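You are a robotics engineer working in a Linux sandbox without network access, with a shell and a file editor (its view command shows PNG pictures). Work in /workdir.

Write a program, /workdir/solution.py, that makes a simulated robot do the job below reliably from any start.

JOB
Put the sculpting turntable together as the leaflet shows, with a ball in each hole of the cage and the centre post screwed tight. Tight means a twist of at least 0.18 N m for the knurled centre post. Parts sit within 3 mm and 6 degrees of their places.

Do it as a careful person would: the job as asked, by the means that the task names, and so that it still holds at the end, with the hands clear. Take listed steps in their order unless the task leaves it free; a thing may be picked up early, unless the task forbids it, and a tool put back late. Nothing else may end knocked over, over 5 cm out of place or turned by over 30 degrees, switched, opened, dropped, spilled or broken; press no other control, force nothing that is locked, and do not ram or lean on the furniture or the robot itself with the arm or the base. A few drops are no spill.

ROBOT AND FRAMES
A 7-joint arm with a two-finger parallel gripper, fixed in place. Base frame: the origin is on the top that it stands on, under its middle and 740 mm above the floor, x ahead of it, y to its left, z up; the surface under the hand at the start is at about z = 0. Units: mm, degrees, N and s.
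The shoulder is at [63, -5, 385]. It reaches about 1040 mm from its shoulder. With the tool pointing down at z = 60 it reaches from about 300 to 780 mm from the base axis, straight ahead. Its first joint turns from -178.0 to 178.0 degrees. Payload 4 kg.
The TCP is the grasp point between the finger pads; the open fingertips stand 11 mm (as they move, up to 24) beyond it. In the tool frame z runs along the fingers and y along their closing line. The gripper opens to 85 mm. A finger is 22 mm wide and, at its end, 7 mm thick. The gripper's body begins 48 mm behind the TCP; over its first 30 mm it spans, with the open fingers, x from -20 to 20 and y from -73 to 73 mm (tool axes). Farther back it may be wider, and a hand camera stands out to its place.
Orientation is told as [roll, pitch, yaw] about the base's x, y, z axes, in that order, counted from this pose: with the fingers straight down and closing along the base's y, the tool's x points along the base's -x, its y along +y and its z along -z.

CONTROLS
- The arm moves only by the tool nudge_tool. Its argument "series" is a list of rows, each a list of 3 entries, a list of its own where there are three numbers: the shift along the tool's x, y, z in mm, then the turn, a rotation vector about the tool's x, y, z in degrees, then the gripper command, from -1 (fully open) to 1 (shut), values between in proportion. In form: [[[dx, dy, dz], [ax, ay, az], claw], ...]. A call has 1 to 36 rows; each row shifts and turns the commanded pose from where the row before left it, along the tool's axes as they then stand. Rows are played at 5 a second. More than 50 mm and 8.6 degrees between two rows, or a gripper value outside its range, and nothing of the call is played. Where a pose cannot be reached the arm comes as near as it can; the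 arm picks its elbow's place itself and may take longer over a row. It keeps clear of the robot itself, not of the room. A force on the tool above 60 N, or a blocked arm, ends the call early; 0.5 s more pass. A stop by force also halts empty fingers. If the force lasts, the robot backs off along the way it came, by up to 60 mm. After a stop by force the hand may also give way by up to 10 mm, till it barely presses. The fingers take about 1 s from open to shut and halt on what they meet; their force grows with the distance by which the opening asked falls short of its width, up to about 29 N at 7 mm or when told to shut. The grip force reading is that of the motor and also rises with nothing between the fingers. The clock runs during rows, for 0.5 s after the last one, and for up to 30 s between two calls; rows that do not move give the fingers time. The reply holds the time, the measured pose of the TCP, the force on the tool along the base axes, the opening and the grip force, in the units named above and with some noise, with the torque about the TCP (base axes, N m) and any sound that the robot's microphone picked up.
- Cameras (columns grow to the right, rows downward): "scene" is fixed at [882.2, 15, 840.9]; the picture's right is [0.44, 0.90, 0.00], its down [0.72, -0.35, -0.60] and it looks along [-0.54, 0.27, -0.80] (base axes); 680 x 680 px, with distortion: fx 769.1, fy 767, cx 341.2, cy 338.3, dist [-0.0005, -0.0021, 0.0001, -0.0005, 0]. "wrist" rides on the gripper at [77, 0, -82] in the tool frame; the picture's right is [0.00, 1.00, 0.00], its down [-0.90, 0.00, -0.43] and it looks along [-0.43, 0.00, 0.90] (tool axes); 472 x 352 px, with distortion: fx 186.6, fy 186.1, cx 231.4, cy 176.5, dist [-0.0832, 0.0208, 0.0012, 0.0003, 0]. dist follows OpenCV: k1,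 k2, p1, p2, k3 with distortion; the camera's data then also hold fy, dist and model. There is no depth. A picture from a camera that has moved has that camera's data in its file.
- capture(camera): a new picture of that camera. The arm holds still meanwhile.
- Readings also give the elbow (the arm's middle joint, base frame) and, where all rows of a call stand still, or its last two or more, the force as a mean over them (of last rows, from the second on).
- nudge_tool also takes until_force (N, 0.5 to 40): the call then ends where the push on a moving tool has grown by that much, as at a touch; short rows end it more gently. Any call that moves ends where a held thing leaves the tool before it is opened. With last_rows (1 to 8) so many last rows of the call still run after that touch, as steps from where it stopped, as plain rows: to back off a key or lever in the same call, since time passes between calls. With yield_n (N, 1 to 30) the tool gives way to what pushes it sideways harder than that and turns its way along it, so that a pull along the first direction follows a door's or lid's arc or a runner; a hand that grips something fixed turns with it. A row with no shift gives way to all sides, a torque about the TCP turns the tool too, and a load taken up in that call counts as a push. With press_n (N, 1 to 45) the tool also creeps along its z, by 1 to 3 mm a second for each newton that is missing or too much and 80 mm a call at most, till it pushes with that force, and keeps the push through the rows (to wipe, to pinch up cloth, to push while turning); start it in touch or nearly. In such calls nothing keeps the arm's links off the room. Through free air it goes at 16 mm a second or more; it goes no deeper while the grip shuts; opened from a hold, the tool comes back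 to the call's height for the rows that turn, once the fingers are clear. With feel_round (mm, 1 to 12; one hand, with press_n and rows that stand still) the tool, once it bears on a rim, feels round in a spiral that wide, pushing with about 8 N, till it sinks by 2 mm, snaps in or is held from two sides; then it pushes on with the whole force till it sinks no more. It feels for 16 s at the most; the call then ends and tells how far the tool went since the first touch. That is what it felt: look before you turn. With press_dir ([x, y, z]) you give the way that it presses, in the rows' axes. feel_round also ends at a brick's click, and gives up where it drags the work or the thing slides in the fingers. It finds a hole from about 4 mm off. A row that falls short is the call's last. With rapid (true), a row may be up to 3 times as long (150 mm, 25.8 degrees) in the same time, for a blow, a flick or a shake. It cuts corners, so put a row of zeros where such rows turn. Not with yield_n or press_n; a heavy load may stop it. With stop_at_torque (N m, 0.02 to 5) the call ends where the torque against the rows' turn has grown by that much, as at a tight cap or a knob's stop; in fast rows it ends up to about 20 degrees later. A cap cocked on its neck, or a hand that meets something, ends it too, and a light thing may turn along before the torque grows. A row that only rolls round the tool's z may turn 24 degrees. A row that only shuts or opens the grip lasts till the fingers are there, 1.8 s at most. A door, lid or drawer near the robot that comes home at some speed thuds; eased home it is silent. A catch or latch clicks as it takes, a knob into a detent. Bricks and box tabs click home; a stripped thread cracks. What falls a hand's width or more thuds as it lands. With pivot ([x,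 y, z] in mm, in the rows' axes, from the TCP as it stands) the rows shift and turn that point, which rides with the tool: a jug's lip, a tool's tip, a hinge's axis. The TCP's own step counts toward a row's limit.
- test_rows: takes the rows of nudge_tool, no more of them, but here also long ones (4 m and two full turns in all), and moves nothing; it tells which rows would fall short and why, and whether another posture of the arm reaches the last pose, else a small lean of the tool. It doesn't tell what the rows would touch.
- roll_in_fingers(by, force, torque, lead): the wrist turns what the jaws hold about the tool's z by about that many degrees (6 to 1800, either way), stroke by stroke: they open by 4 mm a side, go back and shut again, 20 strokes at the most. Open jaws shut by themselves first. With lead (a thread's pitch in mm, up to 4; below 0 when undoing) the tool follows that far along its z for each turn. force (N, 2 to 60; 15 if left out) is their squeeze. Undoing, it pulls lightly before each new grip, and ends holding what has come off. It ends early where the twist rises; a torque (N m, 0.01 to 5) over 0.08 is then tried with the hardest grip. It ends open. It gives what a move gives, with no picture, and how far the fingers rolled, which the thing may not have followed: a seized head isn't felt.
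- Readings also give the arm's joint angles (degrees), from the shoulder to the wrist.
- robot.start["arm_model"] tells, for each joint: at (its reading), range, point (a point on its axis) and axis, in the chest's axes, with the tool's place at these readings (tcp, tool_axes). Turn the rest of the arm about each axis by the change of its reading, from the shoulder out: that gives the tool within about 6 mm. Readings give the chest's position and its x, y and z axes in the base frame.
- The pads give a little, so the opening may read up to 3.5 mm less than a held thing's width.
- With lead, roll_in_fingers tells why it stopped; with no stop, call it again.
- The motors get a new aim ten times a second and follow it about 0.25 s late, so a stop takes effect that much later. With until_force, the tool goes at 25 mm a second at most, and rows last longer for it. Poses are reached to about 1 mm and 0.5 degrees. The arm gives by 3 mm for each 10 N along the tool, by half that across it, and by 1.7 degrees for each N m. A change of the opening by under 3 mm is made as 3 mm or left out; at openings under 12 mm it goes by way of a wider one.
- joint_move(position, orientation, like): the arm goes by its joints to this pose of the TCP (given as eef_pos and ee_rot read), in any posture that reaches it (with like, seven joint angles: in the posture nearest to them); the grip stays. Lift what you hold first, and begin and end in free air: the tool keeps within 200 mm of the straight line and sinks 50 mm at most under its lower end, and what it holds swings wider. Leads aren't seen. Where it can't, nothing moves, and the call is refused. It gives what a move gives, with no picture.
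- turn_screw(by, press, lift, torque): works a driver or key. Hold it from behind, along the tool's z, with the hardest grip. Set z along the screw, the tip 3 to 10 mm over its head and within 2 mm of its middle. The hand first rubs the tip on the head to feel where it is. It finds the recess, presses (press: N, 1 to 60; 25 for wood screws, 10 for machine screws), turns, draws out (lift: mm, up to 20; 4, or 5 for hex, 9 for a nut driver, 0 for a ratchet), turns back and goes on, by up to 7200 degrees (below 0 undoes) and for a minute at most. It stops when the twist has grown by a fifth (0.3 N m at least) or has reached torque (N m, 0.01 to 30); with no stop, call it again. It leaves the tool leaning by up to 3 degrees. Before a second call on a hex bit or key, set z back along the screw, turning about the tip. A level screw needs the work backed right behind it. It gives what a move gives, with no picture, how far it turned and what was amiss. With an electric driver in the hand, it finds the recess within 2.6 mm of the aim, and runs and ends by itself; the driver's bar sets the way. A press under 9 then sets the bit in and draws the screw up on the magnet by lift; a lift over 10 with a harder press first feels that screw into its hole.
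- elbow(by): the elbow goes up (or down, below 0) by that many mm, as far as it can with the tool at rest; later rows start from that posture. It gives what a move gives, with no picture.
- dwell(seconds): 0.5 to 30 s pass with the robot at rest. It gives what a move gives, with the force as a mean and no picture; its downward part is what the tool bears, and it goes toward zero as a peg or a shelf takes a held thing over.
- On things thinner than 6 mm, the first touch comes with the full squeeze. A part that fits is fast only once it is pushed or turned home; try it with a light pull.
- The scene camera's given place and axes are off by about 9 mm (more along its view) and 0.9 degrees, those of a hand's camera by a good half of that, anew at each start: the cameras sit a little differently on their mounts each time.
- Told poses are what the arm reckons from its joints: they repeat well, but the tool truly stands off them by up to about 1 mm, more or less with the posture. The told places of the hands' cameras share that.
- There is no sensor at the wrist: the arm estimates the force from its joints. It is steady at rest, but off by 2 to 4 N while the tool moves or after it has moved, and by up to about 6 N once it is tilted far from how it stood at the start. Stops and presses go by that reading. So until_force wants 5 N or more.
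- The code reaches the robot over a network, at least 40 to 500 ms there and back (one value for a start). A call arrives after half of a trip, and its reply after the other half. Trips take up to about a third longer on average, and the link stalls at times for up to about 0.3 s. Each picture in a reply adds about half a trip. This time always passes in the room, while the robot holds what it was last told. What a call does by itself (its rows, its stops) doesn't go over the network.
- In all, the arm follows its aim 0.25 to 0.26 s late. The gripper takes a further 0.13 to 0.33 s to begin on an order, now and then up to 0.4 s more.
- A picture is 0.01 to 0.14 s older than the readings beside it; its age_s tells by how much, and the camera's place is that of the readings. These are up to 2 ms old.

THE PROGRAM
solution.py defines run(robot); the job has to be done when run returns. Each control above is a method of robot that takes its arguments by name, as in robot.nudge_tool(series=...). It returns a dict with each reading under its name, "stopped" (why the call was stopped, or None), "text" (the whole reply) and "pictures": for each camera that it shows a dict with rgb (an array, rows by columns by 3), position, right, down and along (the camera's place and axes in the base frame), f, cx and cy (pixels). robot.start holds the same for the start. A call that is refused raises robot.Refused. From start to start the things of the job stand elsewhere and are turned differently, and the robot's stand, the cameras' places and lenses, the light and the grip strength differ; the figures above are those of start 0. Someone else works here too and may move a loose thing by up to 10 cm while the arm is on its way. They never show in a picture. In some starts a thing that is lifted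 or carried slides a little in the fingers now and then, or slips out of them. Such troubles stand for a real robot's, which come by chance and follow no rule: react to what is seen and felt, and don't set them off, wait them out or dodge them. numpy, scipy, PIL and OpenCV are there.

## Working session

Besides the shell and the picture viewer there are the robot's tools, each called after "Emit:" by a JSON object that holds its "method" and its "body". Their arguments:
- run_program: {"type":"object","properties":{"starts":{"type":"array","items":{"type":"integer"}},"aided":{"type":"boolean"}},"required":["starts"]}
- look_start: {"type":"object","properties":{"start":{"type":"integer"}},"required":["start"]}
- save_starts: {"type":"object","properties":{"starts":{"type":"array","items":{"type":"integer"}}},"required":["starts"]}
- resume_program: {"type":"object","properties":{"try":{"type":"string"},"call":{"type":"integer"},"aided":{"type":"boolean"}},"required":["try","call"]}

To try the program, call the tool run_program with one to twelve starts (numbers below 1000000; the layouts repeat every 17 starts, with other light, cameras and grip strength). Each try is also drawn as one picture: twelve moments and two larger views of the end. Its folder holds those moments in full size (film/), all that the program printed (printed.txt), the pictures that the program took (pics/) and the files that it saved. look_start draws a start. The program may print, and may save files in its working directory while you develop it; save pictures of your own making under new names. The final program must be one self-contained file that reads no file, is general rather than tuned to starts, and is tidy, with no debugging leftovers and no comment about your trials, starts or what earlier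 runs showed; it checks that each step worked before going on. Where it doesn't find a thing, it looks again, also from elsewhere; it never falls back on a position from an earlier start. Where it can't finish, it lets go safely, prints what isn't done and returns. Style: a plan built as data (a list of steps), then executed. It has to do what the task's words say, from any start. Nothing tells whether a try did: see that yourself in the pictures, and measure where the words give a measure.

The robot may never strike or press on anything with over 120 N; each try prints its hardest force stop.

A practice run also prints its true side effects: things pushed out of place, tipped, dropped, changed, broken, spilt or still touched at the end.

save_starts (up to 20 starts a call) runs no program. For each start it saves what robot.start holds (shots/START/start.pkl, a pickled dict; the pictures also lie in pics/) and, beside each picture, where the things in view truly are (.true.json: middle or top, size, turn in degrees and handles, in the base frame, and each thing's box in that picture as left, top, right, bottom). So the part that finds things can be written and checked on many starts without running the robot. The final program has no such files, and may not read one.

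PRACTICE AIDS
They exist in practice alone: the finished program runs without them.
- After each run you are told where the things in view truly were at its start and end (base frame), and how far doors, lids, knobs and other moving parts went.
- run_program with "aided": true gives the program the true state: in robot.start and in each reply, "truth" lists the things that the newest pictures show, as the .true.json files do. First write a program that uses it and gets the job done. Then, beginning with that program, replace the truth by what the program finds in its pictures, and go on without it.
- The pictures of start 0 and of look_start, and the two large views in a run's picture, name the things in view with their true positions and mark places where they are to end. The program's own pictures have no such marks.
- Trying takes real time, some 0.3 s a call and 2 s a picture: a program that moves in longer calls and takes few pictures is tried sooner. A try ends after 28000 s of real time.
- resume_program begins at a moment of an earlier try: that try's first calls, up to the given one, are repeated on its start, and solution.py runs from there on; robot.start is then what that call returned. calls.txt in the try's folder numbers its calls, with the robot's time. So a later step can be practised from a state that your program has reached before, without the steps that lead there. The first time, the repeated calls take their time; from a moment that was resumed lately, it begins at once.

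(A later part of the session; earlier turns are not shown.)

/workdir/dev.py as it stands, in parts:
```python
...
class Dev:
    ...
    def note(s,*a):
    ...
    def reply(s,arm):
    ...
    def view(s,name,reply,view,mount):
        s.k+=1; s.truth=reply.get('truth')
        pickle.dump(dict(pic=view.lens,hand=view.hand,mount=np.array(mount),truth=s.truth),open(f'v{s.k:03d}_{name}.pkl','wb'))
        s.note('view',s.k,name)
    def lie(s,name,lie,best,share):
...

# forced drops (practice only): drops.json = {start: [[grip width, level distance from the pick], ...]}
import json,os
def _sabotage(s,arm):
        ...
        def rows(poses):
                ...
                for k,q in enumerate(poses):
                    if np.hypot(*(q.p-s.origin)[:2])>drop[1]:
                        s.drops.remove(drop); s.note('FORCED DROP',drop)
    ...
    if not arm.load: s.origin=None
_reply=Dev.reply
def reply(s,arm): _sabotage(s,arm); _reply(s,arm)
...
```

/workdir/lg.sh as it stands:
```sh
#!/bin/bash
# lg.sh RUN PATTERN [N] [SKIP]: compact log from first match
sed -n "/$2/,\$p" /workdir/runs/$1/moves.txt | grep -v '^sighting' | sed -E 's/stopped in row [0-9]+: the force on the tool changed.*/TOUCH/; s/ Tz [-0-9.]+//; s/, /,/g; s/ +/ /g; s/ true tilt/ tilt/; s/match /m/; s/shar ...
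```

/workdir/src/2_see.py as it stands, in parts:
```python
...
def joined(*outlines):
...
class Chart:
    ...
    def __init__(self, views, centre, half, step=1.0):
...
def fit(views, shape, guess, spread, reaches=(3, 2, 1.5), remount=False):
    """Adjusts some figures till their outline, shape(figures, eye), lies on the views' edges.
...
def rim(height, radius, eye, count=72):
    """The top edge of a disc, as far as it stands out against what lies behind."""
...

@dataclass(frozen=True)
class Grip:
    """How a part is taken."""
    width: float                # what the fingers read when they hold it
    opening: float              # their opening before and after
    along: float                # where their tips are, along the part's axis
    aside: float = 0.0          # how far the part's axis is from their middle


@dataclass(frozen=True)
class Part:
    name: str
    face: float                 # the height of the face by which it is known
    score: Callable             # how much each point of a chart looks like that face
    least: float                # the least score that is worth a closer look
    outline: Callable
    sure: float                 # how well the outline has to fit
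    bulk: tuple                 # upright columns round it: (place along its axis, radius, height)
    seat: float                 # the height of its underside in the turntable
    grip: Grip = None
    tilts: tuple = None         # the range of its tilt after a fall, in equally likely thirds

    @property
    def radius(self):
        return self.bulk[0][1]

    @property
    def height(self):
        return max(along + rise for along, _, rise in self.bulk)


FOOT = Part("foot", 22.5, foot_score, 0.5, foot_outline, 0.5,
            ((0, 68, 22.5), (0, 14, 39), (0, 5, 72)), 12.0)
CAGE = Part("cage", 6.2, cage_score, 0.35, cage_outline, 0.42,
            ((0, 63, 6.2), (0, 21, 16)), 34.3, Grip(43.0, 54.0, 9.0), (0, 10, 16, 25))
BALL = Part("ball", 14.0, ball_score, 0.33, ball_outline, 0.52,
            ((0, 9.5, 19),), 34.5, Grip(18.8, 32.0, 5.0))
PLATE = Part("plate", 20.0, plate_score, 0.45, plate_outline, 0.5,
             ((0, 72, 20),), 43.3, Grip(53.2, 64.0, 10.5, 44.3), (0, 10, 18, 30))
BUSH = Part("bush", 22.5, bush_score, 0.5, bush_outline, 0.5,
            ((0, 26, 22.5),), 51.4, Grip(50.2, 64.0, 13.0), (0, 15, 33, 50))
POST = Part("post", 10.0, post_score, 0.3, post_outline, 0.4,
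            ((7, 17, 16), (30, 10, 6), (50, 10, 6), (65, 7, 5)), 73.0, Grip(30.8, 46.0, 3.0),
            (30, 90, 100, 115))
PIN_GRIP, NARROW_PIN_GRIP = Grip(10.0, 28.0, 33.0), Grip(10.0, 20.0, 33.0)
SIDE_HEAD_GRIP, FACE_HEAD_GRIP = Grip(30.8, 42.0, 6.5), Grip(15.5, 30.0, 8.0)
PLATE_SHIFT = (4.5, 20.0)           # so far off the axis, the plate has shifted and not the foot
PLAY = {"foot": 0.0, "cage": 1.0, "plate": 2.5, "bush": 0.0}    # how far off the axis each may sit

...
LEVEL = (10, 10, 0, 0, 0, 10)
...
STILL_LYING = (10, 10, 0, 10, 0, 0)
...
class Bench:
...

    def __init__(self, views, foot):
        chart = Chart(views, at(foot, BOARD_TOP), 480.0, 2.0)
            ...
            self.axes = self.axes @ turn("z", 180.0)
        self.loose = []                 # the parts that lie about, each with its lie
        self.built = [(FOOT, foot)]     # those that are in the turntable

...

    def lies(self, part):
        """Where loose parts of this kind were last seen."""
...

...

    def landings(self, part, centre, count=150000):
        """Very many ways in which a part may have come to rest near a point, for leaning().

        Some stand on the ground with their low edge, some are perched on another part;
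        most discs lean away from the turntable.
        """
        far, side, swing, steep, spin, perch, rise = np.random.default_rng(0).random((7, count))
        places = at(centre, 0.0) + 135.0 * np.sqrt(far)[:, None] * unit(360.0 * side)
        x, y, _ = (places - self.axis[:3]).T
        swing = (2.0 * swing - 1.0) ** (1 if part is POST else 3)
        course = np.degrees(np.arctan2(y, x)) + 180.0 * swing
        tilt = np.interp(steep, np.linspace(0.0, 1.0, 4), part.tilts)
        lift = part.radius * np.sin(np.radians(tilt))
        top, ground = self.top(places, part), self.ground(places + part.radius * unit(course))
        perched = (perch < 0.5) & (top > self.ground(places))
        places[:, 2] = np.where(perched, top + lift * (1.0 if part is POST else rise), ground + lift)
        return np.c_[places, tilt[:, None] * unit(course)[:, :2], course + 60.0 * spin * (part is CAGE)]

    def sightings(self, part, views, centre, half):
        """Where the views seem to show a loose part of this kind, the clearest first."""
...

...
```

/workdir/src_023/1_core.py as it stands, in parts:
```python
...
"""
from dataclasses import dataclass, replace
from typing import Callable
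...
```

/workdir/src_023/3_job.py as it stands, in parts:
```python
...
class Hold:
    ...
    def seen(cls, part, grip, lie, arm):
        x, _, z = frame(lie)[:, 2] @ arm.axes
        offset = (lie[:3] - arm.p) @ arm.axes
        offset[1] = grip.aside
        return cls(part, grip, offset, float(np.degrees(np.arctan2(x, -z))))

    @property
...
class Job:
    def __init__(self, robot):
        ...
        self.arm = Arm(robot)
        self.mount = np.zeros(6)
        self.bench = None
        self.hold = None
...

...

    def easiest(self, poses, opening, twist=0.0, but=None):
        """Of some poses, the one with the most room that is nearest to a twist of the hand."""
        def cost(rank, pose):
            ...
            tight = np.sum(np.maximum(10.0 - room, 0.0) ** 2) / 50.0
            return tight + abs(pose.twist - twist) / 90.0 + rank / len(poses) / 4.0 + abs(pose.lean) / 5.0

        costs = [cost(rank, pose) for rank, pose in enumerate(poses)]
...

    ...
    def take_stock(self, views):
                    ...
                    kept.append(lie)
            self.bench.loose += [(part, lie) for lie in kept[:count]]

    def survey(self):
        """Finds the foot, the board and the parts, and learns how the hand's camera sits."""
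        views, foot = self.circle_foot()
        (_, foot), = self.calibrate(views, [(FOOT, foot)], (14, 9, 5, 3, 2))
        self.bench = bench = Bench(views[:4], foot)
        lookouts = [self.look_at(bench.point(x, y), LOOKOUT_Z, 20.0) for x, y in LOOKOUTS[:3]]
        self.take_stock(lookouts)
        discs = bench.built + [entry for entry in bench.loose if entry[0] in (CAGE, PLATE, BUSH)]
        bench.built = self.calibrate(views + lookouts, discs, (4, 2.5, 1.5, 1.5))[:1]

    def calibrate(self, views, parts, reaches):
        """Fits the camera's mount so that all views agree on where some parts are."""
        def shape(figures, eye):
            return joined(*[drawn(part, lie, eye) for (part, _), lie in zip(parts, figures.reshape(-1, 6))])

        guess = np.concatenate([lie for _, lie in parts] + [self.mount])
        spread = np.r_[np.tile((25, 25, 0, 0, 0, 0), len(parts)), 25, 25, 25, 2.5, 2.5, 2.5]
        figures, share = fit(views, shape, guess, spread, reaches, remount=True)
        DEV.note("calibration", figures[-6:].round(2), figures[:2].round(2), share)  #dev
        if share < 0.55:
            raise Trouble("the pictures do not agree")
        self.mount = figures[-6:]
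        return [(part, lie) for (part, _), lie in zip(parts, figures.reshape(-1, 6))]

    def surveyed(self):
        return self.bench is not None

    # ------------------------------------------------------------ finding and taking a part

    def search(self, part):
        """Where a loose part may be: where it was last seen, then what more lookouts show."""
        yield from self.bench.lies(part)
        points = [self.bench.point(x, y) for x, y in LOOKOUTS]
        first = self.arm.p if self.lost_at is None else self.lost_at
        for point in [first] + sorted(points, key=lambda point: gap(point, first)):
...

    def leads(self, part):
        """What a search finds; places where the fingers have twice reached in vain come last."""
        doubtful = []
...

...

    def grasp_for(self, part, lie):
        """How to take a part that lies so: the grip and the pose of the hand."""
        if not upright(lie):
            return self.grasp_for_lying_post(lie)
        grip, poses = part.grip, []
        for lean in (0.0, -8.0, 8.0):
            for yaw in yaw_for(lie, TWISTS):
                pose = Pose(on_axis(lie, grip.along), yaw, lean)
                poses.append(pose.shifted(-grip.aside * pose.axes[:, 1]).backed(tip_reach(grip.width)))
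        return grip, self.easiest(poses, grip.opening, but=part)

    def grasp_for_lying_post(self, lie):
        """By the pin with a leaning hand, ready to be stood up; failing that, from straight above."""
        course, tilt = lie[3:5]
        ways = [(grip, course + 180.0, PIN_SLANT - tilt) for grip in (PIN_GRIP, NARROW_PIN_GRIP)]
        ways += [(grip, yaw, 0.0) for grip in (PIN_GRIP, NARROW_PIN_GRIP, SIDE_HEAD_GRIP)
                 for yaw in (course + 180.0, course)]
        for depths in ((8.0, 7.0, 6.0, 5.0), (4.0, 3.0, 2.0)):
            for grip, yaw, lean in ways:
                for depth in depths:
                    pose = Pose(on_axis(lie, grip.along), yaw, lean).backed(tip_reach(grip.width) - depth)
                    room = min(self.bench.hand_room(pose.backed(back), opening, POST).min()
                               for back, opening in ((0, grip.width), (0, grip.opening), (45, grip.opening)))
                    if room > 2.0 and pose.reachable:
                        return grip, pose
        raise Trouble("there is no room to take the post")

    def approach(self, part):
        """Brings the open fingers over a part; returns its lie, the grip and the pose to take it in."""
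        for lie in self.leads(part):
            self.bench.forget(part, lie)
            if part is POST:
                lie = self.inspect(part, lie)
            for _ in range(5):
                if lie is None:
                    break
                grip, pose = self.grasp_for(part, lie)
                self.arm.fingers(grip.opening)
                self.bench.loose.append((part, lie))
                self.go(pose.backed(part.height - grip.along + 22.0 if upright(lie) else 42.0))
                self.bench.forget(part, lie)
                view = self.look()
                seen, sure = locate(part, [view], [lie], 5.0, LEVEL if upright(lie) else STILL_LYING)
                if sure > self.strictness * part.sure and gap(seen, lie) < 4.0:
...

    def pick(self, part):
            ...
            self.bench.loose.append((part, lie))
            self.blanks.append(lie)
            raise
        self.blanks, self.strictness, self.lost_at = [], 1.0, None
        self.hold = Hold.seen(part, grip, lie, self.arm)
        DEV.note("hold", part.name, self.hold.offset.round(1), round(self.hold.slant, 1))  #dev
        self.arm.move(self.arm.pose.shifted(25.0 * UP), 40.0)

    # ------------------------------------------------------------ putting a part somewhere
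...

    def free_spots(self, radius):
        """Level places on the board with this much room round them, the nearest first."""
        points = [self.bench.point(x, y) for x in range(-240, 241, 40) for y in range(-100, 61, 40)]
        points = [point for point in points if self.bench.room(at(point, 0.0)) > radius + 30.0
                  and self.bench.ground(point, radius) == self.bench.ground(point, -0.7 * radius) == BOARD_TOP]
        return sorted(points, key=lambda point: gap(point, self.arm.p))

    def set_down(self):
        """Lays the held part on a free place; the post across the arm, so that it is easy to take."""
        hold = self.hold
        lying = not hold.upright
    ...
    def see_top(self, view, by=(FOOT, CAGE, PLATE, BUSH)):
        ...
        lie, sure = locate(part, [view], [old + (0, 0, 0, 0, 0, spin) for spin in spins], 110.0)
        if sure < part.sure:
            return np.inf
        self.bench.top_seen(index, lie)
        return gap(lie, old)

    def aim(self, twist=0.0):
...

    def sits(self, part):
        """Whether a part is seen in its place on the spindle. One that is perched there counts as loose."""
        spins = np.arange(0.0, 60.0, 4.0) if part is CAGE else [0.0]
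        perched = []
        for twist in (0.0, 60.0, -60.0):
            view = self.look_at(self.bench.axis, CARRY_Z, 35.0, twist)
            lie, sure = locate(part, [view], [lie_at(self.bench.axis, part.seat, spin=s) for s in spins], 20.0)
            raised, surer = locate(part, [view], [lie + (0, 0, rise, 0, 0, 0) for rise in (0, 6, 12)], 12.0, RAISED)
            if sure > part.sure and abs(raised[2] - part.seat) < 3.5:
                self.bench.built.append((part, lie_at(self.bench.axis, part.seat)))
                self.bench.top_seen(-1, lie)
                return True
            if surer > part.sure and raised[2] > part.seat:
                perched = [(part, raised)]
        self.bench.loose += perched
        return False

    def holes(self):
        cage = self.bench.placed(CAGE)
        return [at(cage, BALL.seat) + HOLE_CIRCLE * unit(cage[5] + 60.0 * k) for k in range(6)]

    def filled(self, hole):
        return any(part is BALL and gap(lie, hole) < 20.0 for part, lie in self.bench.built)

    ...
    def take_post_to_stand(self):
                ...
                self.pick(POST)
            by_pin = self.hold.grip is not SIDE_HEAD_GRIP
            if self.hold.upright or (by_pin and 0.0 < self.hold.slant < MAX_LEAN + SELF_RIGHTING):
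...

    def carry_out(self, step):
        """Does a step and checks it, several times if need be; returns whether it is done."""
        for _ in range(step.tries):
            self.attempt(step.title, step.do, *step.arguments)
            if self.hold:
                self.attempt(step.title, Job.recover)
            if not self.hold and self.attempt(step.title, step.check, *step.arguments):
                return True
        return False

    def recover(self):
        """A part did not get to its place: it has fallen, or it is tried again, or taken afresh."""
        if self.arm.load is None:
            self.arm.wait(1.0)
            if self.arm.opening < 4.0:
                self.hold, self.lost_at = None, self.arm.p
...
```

View /workdir/pics/a.png

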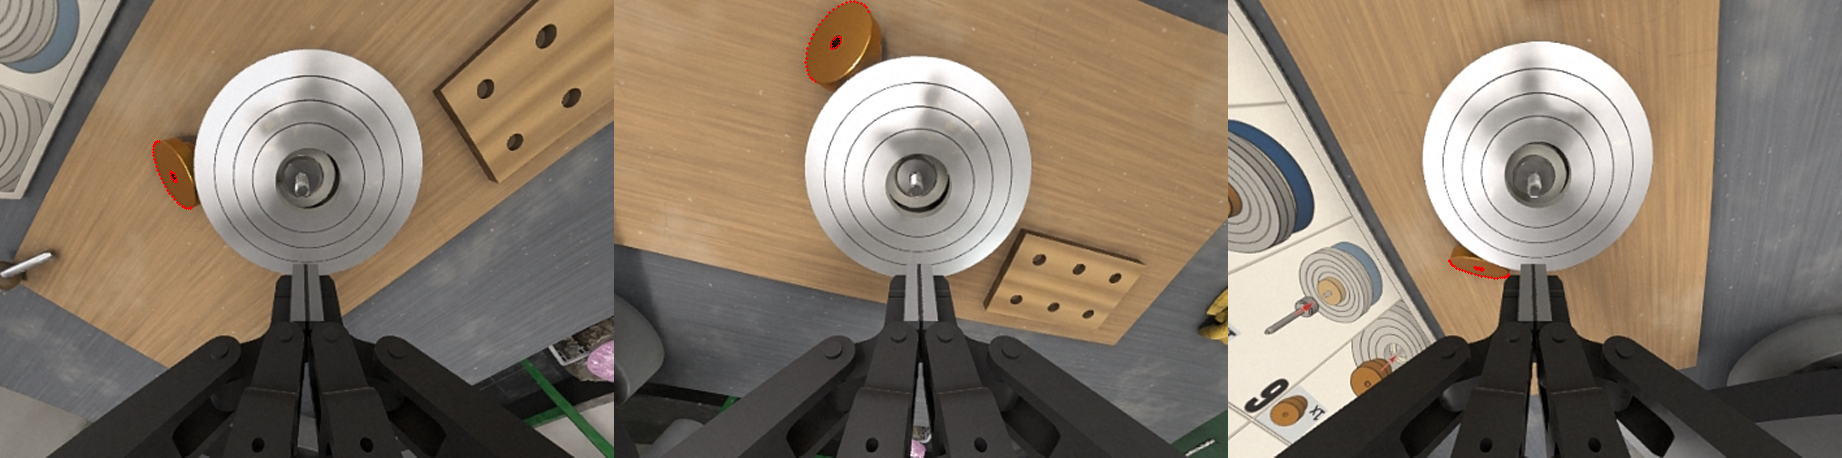

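```bash
cd /workdir && python3 - <<'EOF'
p='src/2_see.py'; s=open(p).read()
def rep(a,b,cnt=1):
    global s
    assert s.count(a)>=1,a
    s=s.replace(a,b,cnt)
a=s.index('    def landings(self'); b=s.index('    def sightings(self')
s=s[:a]+'''    def landings(self, part, centre, count=150000):
        """Very many ways in which a part may have come to rest near a point, for leaning().

        It stands on the ground with its low edge, or is perched on another part.
        A disc most likely leans away from the turntable.
        """
        far, side, swing, steep, spin, rise = np.random.default_rng(0).random((6, count))
        places = at(centre, 0.0) + 135.0 * np.sqrt(far)[:, None] * unit(360.0 * side)
        x, y, _ = (places - self.axis[:3]).T
        swing = (2.0 * swing - 1.0) ** (1 if part is POST else 3)
        course = np.degrees(np.arctan2(y, x)) + 180.0 * swing
        tilt = np.interp(steep, np.linspace(0.0, 1.0, 4), part.tilts)
        lift = part.radius * np.sin(np.radians(tilt))
        places[:, 2] = np.maximum(self.ground(places + part.radius * unit(course)) + lift,
                                  self.top(places, part) + lift * (1.0 if part is POST else rise))
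        yaw = course + 60.0 * spin * (part is CAGE)
        return np.c_[places, tilt[:, None] * unit(course)[:, :2], yaw]

'''+s[b:]
open(p,'w').write(s)

p='src/3_job.py'; s=open(p).read()
# survey
a=s.index('    def survey(self):'); b=s.index('    # ------------------------------------------------------------ finding and taking a part')
s=s[:a]+'''    def survey(self):
        """Finds the foot, the board and the parts, and learns how the hand's camera sits."""
        views, foot = self.circle_foot()
        foot = self.calibrate(views, [(FOOT, foot)], (14, 9, 5, 3, 2), (2.0, 1.0, 0.0))
        self.bench = Bench(views[:4], foot)
        lookouts = [self.look_at(self.bench.point(x, y), LOOKOUT_Z, 20.0) for x, y in LOOKOUTS[:3]]
        loose = self.take_stock(lookouts)
        discs = [(FOOT, foot)] + [entry for entry in loose if entry[0] in (CAGE, PLATE, BUSH)]
        foot = self.calibrate(views + lookouts, discs, (6, 4, 2.5, 1.5, 1.5), (2.5, 2.5, 2.5))
        self.bench = Bench(views[:4], foot, loose)
        self.calibrated = True

    def calibrate(self, views, parts, reaches, turns):
        """Fits the camera's mount so that all views agree on where some parts are.

        turns tell how far the camera may be turned about its axes. Returns the first part's lie.
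        """
        def shape(figures, eye):
            lies = figures.reshape(-1, 6)
            return joined(*[drawn(part, lie, eye) for (part, _), lie in zip(parts, lies)])

        guess = np.concatenate([lie for _, lie in parts] + [self.mount])
        spread = np.r_[np.tile((25, 25, 0, 0, 0, 0), len(parts)), 25, 25, 25, turns]
        figures, share = fit(views, shape, guess, spread, reaches, remount=True)
        DEV.note("calibration", figures[-6:].round(2), figures[:2].round(2), share)  #dev
        if share < 0.55:
            raise Trouble("the pictures do not agree")
        self.mount = figures[-6:]
        return figures[:6]

    def surveyed(self):
        return self.calibrated

'''+s[b:]
rep('''        self.mount = np.zeros(6)
''','''        self.mount, self.calibrated = np.zeros(6), False
''')
rep('''            self.bench.loose += [(part, lie) for lie in kept[:count]]
''','''            self.bench.loose += [(part, lie) for lie in kept[:count]]
        return self.bench.loose
''')
# search
rep('''        """Where a loose part may be: where it was last seen, then what more lookouts show."""
        yield from self.bench.lies(part)
''','''        """Where a loose part may be: where it fell or was last seen, then what lookouts show."""
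        if self.lost_at is not None and part in (CAGE, PLATE, BUSH):
            yield from self.fallen(part, self.lost_at)
        yield from self.bench.lies(part)
''')
rep('''
    def leads(self, part):''','''        if part is not BALL:
            yield from self.fallen(part, self.bench.axis)

    def fallen(self, part, point):
        """Looks round a point from all sides for a part that may lean or be perched there."""
        side = np.copysign(1.0, self.arm.pose.twist)
        views = [self.look_at(point, LOOKOUT_Z, 0.0, side * twist) for twist in (135, 45, -45, -135)]
        lie, sure = size_up(part, views, self.bench.landings(part, point))
        if sure > self.strictness * part.sure:
            level = lie_at(lie, self.bench.ground(lie[:3]), spin=lie[3] + lie[5])
            yield level if self.bench.flat(lie) else lie

    def leads(self, part):''')
# grasps
a=s.index('    def grasp_for(self'); b=s.index('    def approach(self')
s=s[:a]+'''    def grasp_for(self, part, lie):
        """How to take a part that lies so: the grip and the pose of the hand."""
        if part is POST and not upright(lie):
            return self.grasp_for_lying_post(lie)
        grip, axis, poses = part.grip, frame(lie)[:, 2], []
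        for skew in (0.0, -8.0, 8.0) + (-20.0, 20.0) * int(lie[4] > 25.0):
            for yaw in yaw_for(lie, TWISTS):
                if abs(axis @ unit(yaw + 90.0)) < 0.1:
                    lean = np.degrees(np.arctan2(axis @ unit(yaw), axis[2]))
                    pose = Pose(on_axis(lie, grip.along), yaw, lean + skew)
                    pose = pose.shifted(-grip.aside * pose.axes[:, 1])
                    poses.append(pose.backed(tip_reach(grip.width)))
        return grip, self.easiest(poses, grip.opening, but=part, axis=axis)

    def grasp_for_lying_post(self, lie):
        """By the pin with a leaning hand, ready to be stood up; else anyhow, to be laid better."""
        course, tilt = lie[3:5]
        pins, sides = (PIN_GRIP, NARROW_PIN_GRIP), (course + 180.0, course)
        straight = [(grip, course + 180.0, PIN_SLANT - tilt) for grip in pins]
        straight += [(grip, yaw, 0.0) for grip in (*pins, SIDE_HEAD_GRIP) for yaw in sides]
        awkward = [(grip, yaw + skew, lean) for lean in (0.0, 20.0, -20.0)
                   for skew in (0.0, 18.0, -18.0, 36.0, -36.0) for grip in pins for yaw in sides]
        across = [(FACE_HEAD_GRIP, yaw + 90.0 + skew, lean) for lean in (0.0, 15.0, -15.0, 30.0, -30.0)
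                  for skew in (0.0, 18.0, -18.0, 36.0, -36.0) for yaw in sides]
        for ways, depths in ((straight, (8, 7, 6, 5)), (straight, (4, 3, 2)), (awkward, (7, 5, 3)),
                             (across, (-7,))):
            for grip, yaw, lean in ways:
                for depth in depths:
                    pose = Pose(on_axis(lie, grip.along), yaw, lean)
                    pose = pose.backed(tip_reach(grip.width) - depth)
                    stages = ((0.0, grip.width), (0.0, grip.opening), (45.0, grip.opening))
                    if pose.reachable and all(
                            self.bench.hand_room(pose.backed(back), opening, POST).min() > 2.0
                            for back, opening in stages):
                        return grip, pose
        raise Trouble("there is no room to take the post")

'''+s[b:]
rep('''    def easiest(self, poses, opening, twist=0.0, but=None):
        """Of some poses, the one with the most room that is nearest to a twist of the hand."""''','''    def easiest(self, poses, opening, twist=0.0, but=None, axis=UP):
        """Of some poses, the one with the most room that is nearest to a twist and to an axis."""''')
rep('''            return tight + abs(pose.twist - twist) / 90.0 + rank / len(poses) / 4.0 + abs(pose.lean) / 5.0
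''','''            skew = np.degrees(np.linalg.norm(pose.axes[:, 2] + axis))
            return tight + abs(pose.twist - twist) / 90.0 + rank / len(poses) / 4.0 + skew / 5.0
''')
rep('''                self.go(pose.backed(part.height - grip.along + 22.0 if upright(lie) else 42.0))
''','''                lying = part is POST and not upright(lie)
                self.go(pose.backed(42.0 if lying else part.height - grip.along + 22.0))
''')
rep('LEVEL if upright(lie) else STILL_LYING)','STILL_LYING if lying else LEVEL)')
rep('''            self.blanks.append(lie)
''','''            self.blanks.append(lie)
            self.lost_at = lie[:3]
''')
rep('''        self.arm.move(self.arm.pose.shifted(25.0 * UP), 40.0)
''','''        self.arm.move(self.arm.pose.shifted(self.bench.way_out(part, lie)), 40.0)
        if part in (CAGE, PLATE, BUSH) and not self.bench.flat(lie):
            self.set_down()
            raise Trouble(f"the {part.name} lay askew and has been laid flat")
''')
rep('''        x, _, z = frame(lie)[:, 2] @ arm.axes
        offset = (lie[:3] - arm.p) @ arm.axes
        offset[1] = grip.aside
        return cls(part, grip, offset, float(np.degrees(np.arctan2(x, -z))))
''','''        """The hold on a part that lay so; the fingers turn it square to their closing line."""
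        x, y, z = frame(lie)[:, 2] @ arm.axes
        slant = np.arctan2(np.copysign(np.hypot(x, y), x) if abs(y) > 0.2 else x, -z)
        x, _, z = (on_axis(lie, grip.along) - arm.p) @ arm.axes
        offset = [x - grip.along * np.sin(slant), grip.aside, z + grip.along * np.cos(slant)]
        return cls(part, grip, np.array(offset), float(np.degrees(slant)))
''')
a=s.index('    def free_spots(self'); b=s.index('    def set_down(self')
s=s[:a]+'''    def free_spots(self, radius):
        """Level places on the board with this much room round them, the roomy and near first."""
        bench = self.bench
        points = [bench.point(x, y) for x in range(-260, 261, 20) for y in range(-100, 81, 20)]
        rooms = [(min(bench.room(at(point, 0.0)) - radius, 30.0), point) for point in points
                 if bench.ground(point, radius) == bench.ground(point, -0.7 * radius) == BOARD_TOP]
        rooms.sort(key=lambda entry: gap(entry[1], self.arm.p) - 20.0 * entry[0])
        return [point for room, point in rooms[:40] if room > 6.0]

'''+s[b:]
rep('''        if sure < part.sure:
            return np.inf
''','''        if sure < part.sure:
            return np.inf
        if self.bench.astray(part, lie):
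            raise Trouble("the plate has shifted on the balls")
''')
a=s.index('    def sits(self'); b=s.index('    def holes(self')
s=s[:a]+'''    def sits(self, part):
        """Whether a part is seen in its place on the spindle."""
        bench = self.bench
        bench.take_out(part)
        if bench.lies(part):
            return False
        spins = np.arange(0.0, 60.0, 4.0) if part is CAGE else [0.0]
        for twist in (0.0, 60.0, -60.0):
            view = self.look_at(bench.axis, CARRY_Z, 35.0, twist)
            guesses = [lie_at(bench.axis, part.seat, spin=spin) for spin in spins]
            lie, sure = locate(part, [view], guesses, 15.0)
            guesses = [lie + (0, 0, rise, 0, 0, 0) for rise in (0, 6, 12)]
            height = locate(part, [view], guesses, 12.0, RAISED)[0][2]
            if sure > part.sure and abs(height - part.seat) < 3.5 and not bench.astray(part, lie):
                bench.built.append((part, lie_at(bench.axis, part.seat)))
                bench.top_seen(-1, lie)
                self.lost_at = None
                return True
        if self.lost_at is None:
            self.lost_at = bench.axis[:3]
        return False

'''+s[b:]
rep('''by_pin = self.hold.grip is not SIDE_HEAD_GRIP''','''by_pin = self.hold.grip in (PIN_GRIP, NARROW_PIN_GRIP)''')
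a=s.index('    def carry_out(self'); b=s.index('    def recover(self')
s=s[:a]+'''    def carry_out(self, step):
        """Tries a step once; returns whether it is done."""
        self.attempt(step.title, step.do, *step.arguments)
        if self.hold:
            self.attempt(step.title, Job.recover)
        return not self.hold and self.holds(step)

    def holds(self, step):
        return self.attempt(step.title, step.check, *step.arguments)

    def undone(self, step):
        """Whether an earlier step has come undone; a part that is missing may hide its work."""
        return not self.hold and self.lost_at is None and not self.holds(step)

'''+s[b:]
a=s.index('@dataclass(frozen=True)\nclass Step')
s=s[:a]+'''@dataclass(frozen=True)
class Step:
    title: str
    do: Callable
    check: Callable
    arguments: tuple = ()
    tries: int = 10
    upsets: bool = False            # whether a failed try may have undone the step before


PLAN = [
    Step("look the bench over", Job.survey, Job.surveyed, tries=3),
    Step("cage over the spindle", Job.stack, Job.sits, (CAGE,)),
    *[Step(f"ball {n} into the cage", Job.add_ball, Job.balls_in, (n,)) for n in range(1, 7)],
    Step("plate onto the balls", Job.stack, Job.sits, (PLATE,), 14, upsets=True),
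    Step("bush into the plate", Job.stack, Job.sits, (BUSH,), 14, upsets=True),
    Step("centre post stood on its head", Job.stand_post, Job.post_stands),
    Step("centre post onto the stud", Job.start_post, Job.post_on_stud),
    Step("centre post screwed tight", Job.tighten_post, Job.post_tight, tries=6, upsets=True),
]


def run(robot):
    job, number, tries = Job(robot), 0, Counter()
    while number < len(PLAN) and tries[number] < PLAN[number].tries:
        step = PLAN[number]
        tries[number] += 1
        if job.carry_out(step):
            number += 1
        elif step.upsets and job.undone(PLAN[number - 1]):
            number -= 1
    for action in (Job.lay_aside, Job.withdraw):
        job.attempt("letting go", action)
    if number < len(PLAN):
        print("Not done:", "; ".join(step.title for step in PLAN[number:]))
    else:
        print("The turntable is put together.")
'''
open(p,'w').write(s)

p='src/2_see.py'; s=open(p).read()
rep('def __init__(self, views, foot):','def __init__(self, views, foot, loose=()):')
rep('self.loose = []                 #','self.loose = list(loose)        #')
rep('''    def lies(self, part):''','''    def way_out(self, part, lie):
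        """The shift that lifts a part clear: along the stud, or from under the plate's rim."""
        off, far = at(lie - self.axis, 0.0), gap(lie, self.axis)
        if far < PLATE_SHIFT[1]:
            return 25.0 * UP - 0.7 * off
        if part in (BUSH, POST) and PLATE.radius < far < 110.0:
            return 25.0 * UP + 12.0 * off / far
        return 25.0 * UP

    def lies(self, part):''')
open(p,'w').write(s)
p='src/1_core.py'; s=open(p).read()
rep('from dataclasses','from collections import Counter\nfrom dataclasses')
open(p,'w').write(s)
EOF
python3 build.py; python3 t18.py; python3 - <<'EOF'
import re,glob,numpy as np
# plate offset from the foot at sits, in run 019
for d in sorted(glob.glob('/workdir/runs/019_start*')):
    L=open(d+'/moves.txt').read()
    seg=L[L.index('== plate onto the balls sits'):L.index('== centre post')]
    cage=re.findall(r'lie cage \[\s*(\S+)\s+(\S+)',L[:L.index('== plate onto the balls sits')])[-1]
    print(d[-2:],[round(float(np.hypot(float(x)-float(cage[0]),float(y)-float(cage[1]))),1) for x,y in re.findall(r'lie plate \[\s*(\S+)\s+(\S+)\s+43.3',seg)],end='; ')
EOF
```

```text
1668 lines
023_start47 (13, 14, 15) cage [320.0, 230.0, 32.0] 11 8.0s sure 0.76 [320.5 229.8  31.5] [-168.   11.  -22.]
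023_start52 (42, 43, 44) bush [348.0, 287.0, 31.0] 34 8.8s sure 0.60 [347.9 286.5  31.4] [152.  35. -50.]
023_start54 (35, 36, 37) plate [515.0, 252.0, 41.0] 16 8.3s sure 0.72 [515.2 252.   40.1] [ 26.  16. -31.]
023_start51 (42, 43, 44) bush [319.0, 379.0, 31.0] 39 10.3s sure 0.54 [320.2 379.2  31.7] [150.  39. -17.]
023_start52 (42, 43, 44) plate [433.0, 251.0, 55.0] 6 9.5s sure 0.72 [432. 251.  55.] [-107.    5.   26.]
023_start51 (43, 45, 47) bush [319.0, 379.0, 31.0] 39 11.0s sure 0.68 [320.3 379.3  31.8] [149.  38. -24.]
023_start52 (43, 45, 47) bush [348.0, 287.0, 31.0] 34 10.6s sure 0.70 [347.8 286.4  31.1] [152.  35.   5.]
023_start51 (90, 91, 92) post [349.0, 429.0, 23.0] 100 11.7s sure 0.32 [479.8 329.7  84. ] [ 3. 83. -1.]
023_start51 (93, 94, 95) post [349.0, 429.0, 23.0] 100 9.6s sure 0.37 [349.5 428.9  22.8] [ 0. 98. 34.]
30 [1.3, 1.1]; 31 [0.4, 0.4]; 33 [0.3, 0.2]; 34 [2.2, 2.1]; 35 [0.8, 0.6]; 36 [2.7, 2.3]; 37 [0.7, 0.7]; 39 [3.4, 3.6]; 40 [2.4, 2.5]; 41 [1.0, 0.7]; 43 [2.7, 2.7]; 44 [0.7, 1.7]; 
```

```bash
cd /workdir && grep -c . /dev/null; for r in 019_start39 019_start43 019_start36 023_start51 023_start56; do echo $r $(grep 'short bush' runs/$r/moves.txt | tr '\n' ' '); done; W=170 ./lg.sh 019_start39 '== plate onto the balls stack' 60 | tail -52
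```

```text
0
019_start39 short bush -0.2
019_start43 short bush -0.7
019_start36 short bush -0.5
023_start51 short bush 31.5 short bush 17.1 short bush 16.8 short bush 31.9 short bush 24.9 short bush 17.2 short bush 31.8 short bush -0.7
023_start56 short bush 32.1 short bush 32.0 short bush 32.2 short bush 31.9 short bush 32.1 short bush 31.8 short bush 32.2 short bush 32.1 short bush 32.1 short bush 32.3 short bush 32.1 short bush 32.0 short bush 32.5 short bush 32.5 short bush 32.4 short bush 32.2 short bush 32.4 short bush 32.2 short bush 32.6 short bush 32.0 short bush 32.2
hold plate [-0. 44.3 31. ] 0.1
 248.7 [559.4,420.1,68.0] [-143.9] F [1.0,1.1,-7.3] op 52.7 
 250.1 [559.3,420.0,140.4] [-143.9] F [-1.8,1.0,-6.5] op 52.7 
 253.1 [330.4,270.2,140.2] [-135.4] F [-0.4,0.5,-5.9] op 52.7 
view 34 look
lie plate [361.5 238.7 109.2 44.8 0.2 0. ] m0.00 s0.00 ERR [-0.4 0.7 -0.8] tilt 1 yaw 9.0
lie cage [380.7 319.6 34.3 0. 0. 39.9] m0.68 s0.72 ERR [0.7 1.6 0.3] tilt 0 yaw -19.0
 255.1 [349.2,352.0,139.9] [-135.0] F [0.5,0.5,-6.4] op 52.7 
 255.9 [348.7,350.4,127.2] [-135.0] F [-0.3,1.5,-6.4] op 52.7 
 256.7 [348.5,350.6,126.7] [-135.0] F [-0.6,1.5,-6.0] op 52.7 
 257.6 [348.6,351.0,127.4] [-135.5] F [-0.6,1.5,-5.9] op 52.7 
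 258.4 [349.7,350.5,126.6] [-135.6] F [-0.6,1.2,-5.9] op 52.7 
 259.2 [349.6,351.1,127.5] [-135.0] F [-1.6,1.2,-7.0] op 52.7 
 264.4 [348.7,351.2,73.9] [-135.0] F [-3.2,-0.4,-3.7] op 52.7 TOUCH
short plate -0.4
 266.2 [347.7,353.1,73.6] [-135.0] F [-1.8,0.3,-1.2] op 60.5 
 268.0 [347.6,352.5,118.9] [-135.0] F [-0.3,-0.4,-2.8] op 60.5 
== plate onto the balls sits
 268.9 [347.9,352.7,140.7] [-135.0] F [-0.9,-0.8,-3.5] op 60.5 
 269.9 [354.5,294.5,139.5] [-135.0] F [1.0,1.2,-0.5] op 60.5 
view 35 look
lie plate [379.4 322.7 43.3 0. 0. 5. ] m0.75 s0.93 ERR [0.4 1.7 0.3] tilt 0 yaw 9.0
lie plate [379.2 322.6 42.7 0. 0. 5. ] m0.75 s0.93 ERR [ 0.2 1.6 -0.3] tilt 0 yaw 9.0
== bush into the plate stack
 271.7 [355.3,294.1,139.4] [-135.0] F [0.9,1.1,-0.5] op 64.5 
 273.7 [185.6,425.4,140.1] [-106.5] F [-0.3,1.0,-1.6] op 64.5 
 274.9 [185.3,425.2,77.1] [-106.6] F [-0.5,2.2,-0.2] op 64.5 
view 36 look
lie bush [185. 424.5 12. 0. 0. 0.9] m0.84 s0.94 ERR [0. 1.5 0.3] tilt 0 yaw 9.0
 277.8 [185.0,424.4,46.2] [-106.6] F [-0.9,0.2,-0.9] op 64.5 
 279.8 [185.2,424.6,46.5] [-106.6] F [-0.7,0.8,-1.0] op 48.0 
hold bush [-0.2 0. 34.5] 0.1
 281.6 [185.3,424.4,71.0] [-106.6] F [-0.2,0.5,-4.5] op 48.0 
 282.9 [184.8,424.4,140.3] [-106.6] F [-0.9,0.1,-4.9] op 48.0 
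 285.5 [330.4,270.9,140.5] [-135.0] F [0.6,1.7,-3.9] op 48.0 
view 37 look
lie bush [330.3 270.8 106. 45. 0.1 0. ] m0.00 s0.00 ERR [1.3 0.8 0.3] tilt 0 yaw -23.0
lie plate [379.1 322.8 43.3 0. 0. 0.7] m0.85 s0.93 ERR [0.1 1.8 0.3] tilt 0 yaw 9.0
 287.0 [380.6,320.3,139.3] [-135.0] F [-0.3,0.5,-5.5] op 48.0 
 287.8 [380.7,321.0,131.0] [-135.0] F [0.2,-0.1,-3.3] op 48.0 
 288.6 [380.6,321.0,131.0] [-135.0] F [0.3,-0.3,-3.3] op 48.0 
 289.5 [380.3,320.6,130.8] [-135.0] F [1.1,-0.6,-3.2] op 48.0 
 293.7 [380.6,319.6,85.7] [-135.0] F [2.2,-2.9,1.2] op 48.0 
short bush -0.2
 295.5 [379.7,320.4,82.5] [-134.9] F [0.8,1.2,-2.9] op 63.5 
 297.3 [380.1,320.6,127.3] [-134.9] F [-0.4,0.7,-3.7] op 63.5 
== bush into the plate sits
 298.1 [380.4,320.9,140.2] [-134.9] F [0.8,1.7,-1.7] op 63.5 
 299.0 [355.0,295.9,140.4] [-134.9] F [-1.1,0.3,0.2] op 63.5 
view 38 look
lie bush [379.9 320.2 51.4 0. 0. -3.9] m0.80 s0.85 ERR [0.9 1.2 0.7] tilt 0 yaw -23.0
lie bush [379.7 320.1 50.8 0. 0. -3.9] m0.81 s0.87 ERR [0.7 1.1 0.1] tilt 0 yaw -23.0
```

```bash
cd /workdir && cat > t19.py <<'EOF'
import re,glob,sys,numpy as np
num=r'\s*(-?[\d.]+)'
for d in sorted(sum([glob.glob(f'/workdir/runs/{a}_start*') for a in sys.argv[1:]],[])):
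    L=open(d+'/moves.txt').read()
    if 'short plate' not in L: continue
    i=L.rindex('short plate'); before,after=L[:i],L[i:]
    R=lambda s:[(np.array(eval(m[0])),eval(m[1])[2],np.array(eval(m[2]))) for m in re.findall(r'^  [\d.]+ (\[.*?\]) (\[.*?\]) F (\[.*?\])',s,re.M)]
    p,yaw,F=R(before)[-1]; p2,_,F2=R(after)[0]
    y=np.array([-np.sin(np.radians(yaw)),np.cos(np.radians(yaw))]); x=-np.array([y[1],-y[0]])
    cage=np.array(re.findall(r'lie cage \['+num*2,before)[-1],float)
    m=re.findall(r'lie plate \['+num*2+r'\s+43.3',after)
    if not m: continue
    pl=np.array(m[0],float); A=np.array([x,y])
    print(d[-11:],'plate-cage',(A@(pl-cage)).round(1),'hand+44.3y-cage',(A@(p[:2]+44.3*y-cage)).round(1),'moved',(A@(p2-p)[:2]).round(1),'F',(A@F[:2]).round(1),(A@F2[:2]).round(1))
EOF
python3 t19.py 017 019
```

```text
017_start10 plate-cage [ 1.9 -0.5] hand+44.3y-cage [0.7 0.3] moved [-0.4 -2.3] F [ 1.2 -0.4] [ 1.  -3.2]
017_start15 plate-cage [ 0.5 -0.2] hand+44.3y-cage [ 1.2 -0.5] moved [ 0.3 -3.2] F [-0.6  1.3] [ 0.2 -1.3]
/017_start2 plate-cage [ 0.6 -1.4] hand+44.3y-cage [1.  0.1] moved [-0.3 -2.6] F [0.6 0.7] [0.9 0.8]
/017_start4 plate-cage [ 0.9 -0.7] hand+44.3y-cage [ 0.5 -0.4] moved [-0.3 -3.7] F [ 1.3 -1.2] [ 1.3 -2.3]
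/017_start5 plate-cage [ 0.8 -0.7] hand+44.3y-cage [ 0.6 -0.4] moved [-0.7 -3.8] F [-1.   2.8] [-0.8  0.9]
/017_start6 plate-cage [0.4 0.1] hand+44.3y-cage [0.7 0. ] moved [-1.2 -2.4] F [-1.1 -0. ] [-0.5 -3.2]
/017_start7 plate-cage [-0.1 -0.6] hand+44.3y-cage [ 0.4 -1. ] moved [-0.6 -3.2] F [-0.8 -1.3] [-0.1 -2.7]
/017_start8 plate-cage [-0.4 -0.7] hand+44.3y-cage [1.2 0.1] moved [-1.  -2.5] F [-0.2 -1.8] [-2.8 -2.5]
019_start30 plate-cage [ 1.  -0.7] hand+44.3y-cage [1.4 0.1] moved [-0.9 -3.2] F [0.5 0.1] [-0.7 -0.9]
019_start31 plate-cage [-0.3  0.3] hand+44.3y-cage [ 0.2 -0.2] moved [-0.5 -3.2] F [2.8 0.4] [ 1.4 -2.8]
019_start33 plate-cage [-0.3  0. ] hand+44.3y-cage [ 0.5 -0.9] moved [-0.4 -3. ] F [-0.5  0.8] [ 0.3 -0.8]
019_start34 plate-cage [ 1.1 -1.9] hand+44.3y-cage [ 1.6 -0.4] moved [-0.3 -2.1] F [-1.1 -0.4] [-0.3 -0.1]
019_start35 plate-cage [ 0.8 -0.1] hand+44.3y-cage [ 0.  -0.7] moved [ 0.  -3.1] F [-0.7  0.4] [-1.8 -2.3]
019_start36 plate-cage [-1.8 -2. ] hand+44.3y-cage [-0.7 -1.1] moved [-1.3 -3.6] F [ 0.3 -0.5] [-0.4 -3. ]
019_start37 plate-cage [ 0.3 -0.7] hand+44.3y-cage [ 0.3 -0.1] moved [ 0.3 -2.3] F [-0.1 -0.4] [ 0.2 -2.8]
019_start39 plate-cage [ 1.3 -3.1] hand+44.3y-cage [-0.3 -0.7] moved [ 0.6 -2.1] F [-2.5 -2. ] [-1.1 -1.5]
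019_start40 plate-cage [ 2.3 -0.8] hand+44.3y-cage [2.  0.2] moved [-0.4 -2.9] F [-0.5 -0.7] [-1.1 -0.9]
019_start41 plate-cage [1.  0.3] hand+44.3y-cage [ 1.6 -1.2] moved [-0.1 -3. ] F [ 0.2 -0.4] [ 0.7 -1.8]
019_start43 plate-cage [ 1.3 -2.4] hand+44.3y-cage [ 1.1 -0.3] moved [-0.3 -2.3] F [-0.7  0.8] [-0.  -3.7]
019_start44 plate-cage [ 0.2 -0.7] hand+44.3y-cage [ 0.8 -0.7] moved [ 0.2 -3.6] F [-0.9  0.1] [-1.  -2.2]
```

```bash
cd /workdir && python3 - <<'EOF'
p='src/2_see.py'; s=open(p).read()
s=s.replace('"plate": 2.5,','"plate": 4.2,').replace('PLATE_SHIFT = (4.5, 20.0)','PLATE_SHIFT = (4.2, 20.0)')
open(p,'w').write(s)
p='dev.py'; s=open(p).read()
s=s.replace("s.k+=1; s.truth=reply.get('truth')","s.k+=1; s.truth=reply.get('truth')\n        for t in s.truth or []:\n            if t['name'].endswith('foot'): s.foot=np.array(t['centre'],float)")
s=s.replace("if np.hypot(*(q.p-s.origin)[:2])>drop[1]:","if s.due(drop,q):")
s=s.replace("_reply=Dev.reply","""def due(s,drop,q):
    # [width, 'far', distance from the pick] or [width, 'near', distance from the foot, below z]
    if drop[1]=='far': return np.hypot(*(q.p-s.origin)[:2])>drop[2]
    return np.hypot(*(q.p-s.foot)[:2])<drop[2] and q.p[2]<(drop[3] if len(drop)>3 else 999) and np.hypot(*(q.p-s.origin)[:2])>25
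Dev.due=due
_reply=Dev.reply""")
open(p,'w').write(s)
import json
C,P,B,N,H=43.0,53.2,50.2,10.0,30.8
D={47:[[C,'near',110],[P,'near',120],[B,'near',90]],
48:[[C,'near',80],[P,'near',75],[B,'near',72]],
52:[[C,'near',30],[P,'near',90],[B,'near',100]],
54:[[C,'near',55],[P,'near',55],[B,'near',40]],
56:[[C,'near',5,125],[P,'near',50,135],[B,'near',15]],
51:[[C,'near',95],[P,'near',150],[B,'near',82],[B,'near',60]],
57:[[N,'far',100],[N,'near',130],[H,'near',110],[H,'near',90]],
58:[[N,'near',140],[H,'near',75],[H,'near',50]],
59:[[N,'far',180],[H,'near',60],[H,'near',100]],
60:[[N,'far',250],[H,'near',30],[H,'near',80]],
61:[[N,'near',100],[H,'near',5,135],[H,'far',40]],
62:[[N,'far',320],[N,'far',60],[H,'near',85],[H,'near',46]]}
json.dump(D,open('drops.json','w'))
EOF
python3 build.py
```

```text
1668 lines
```

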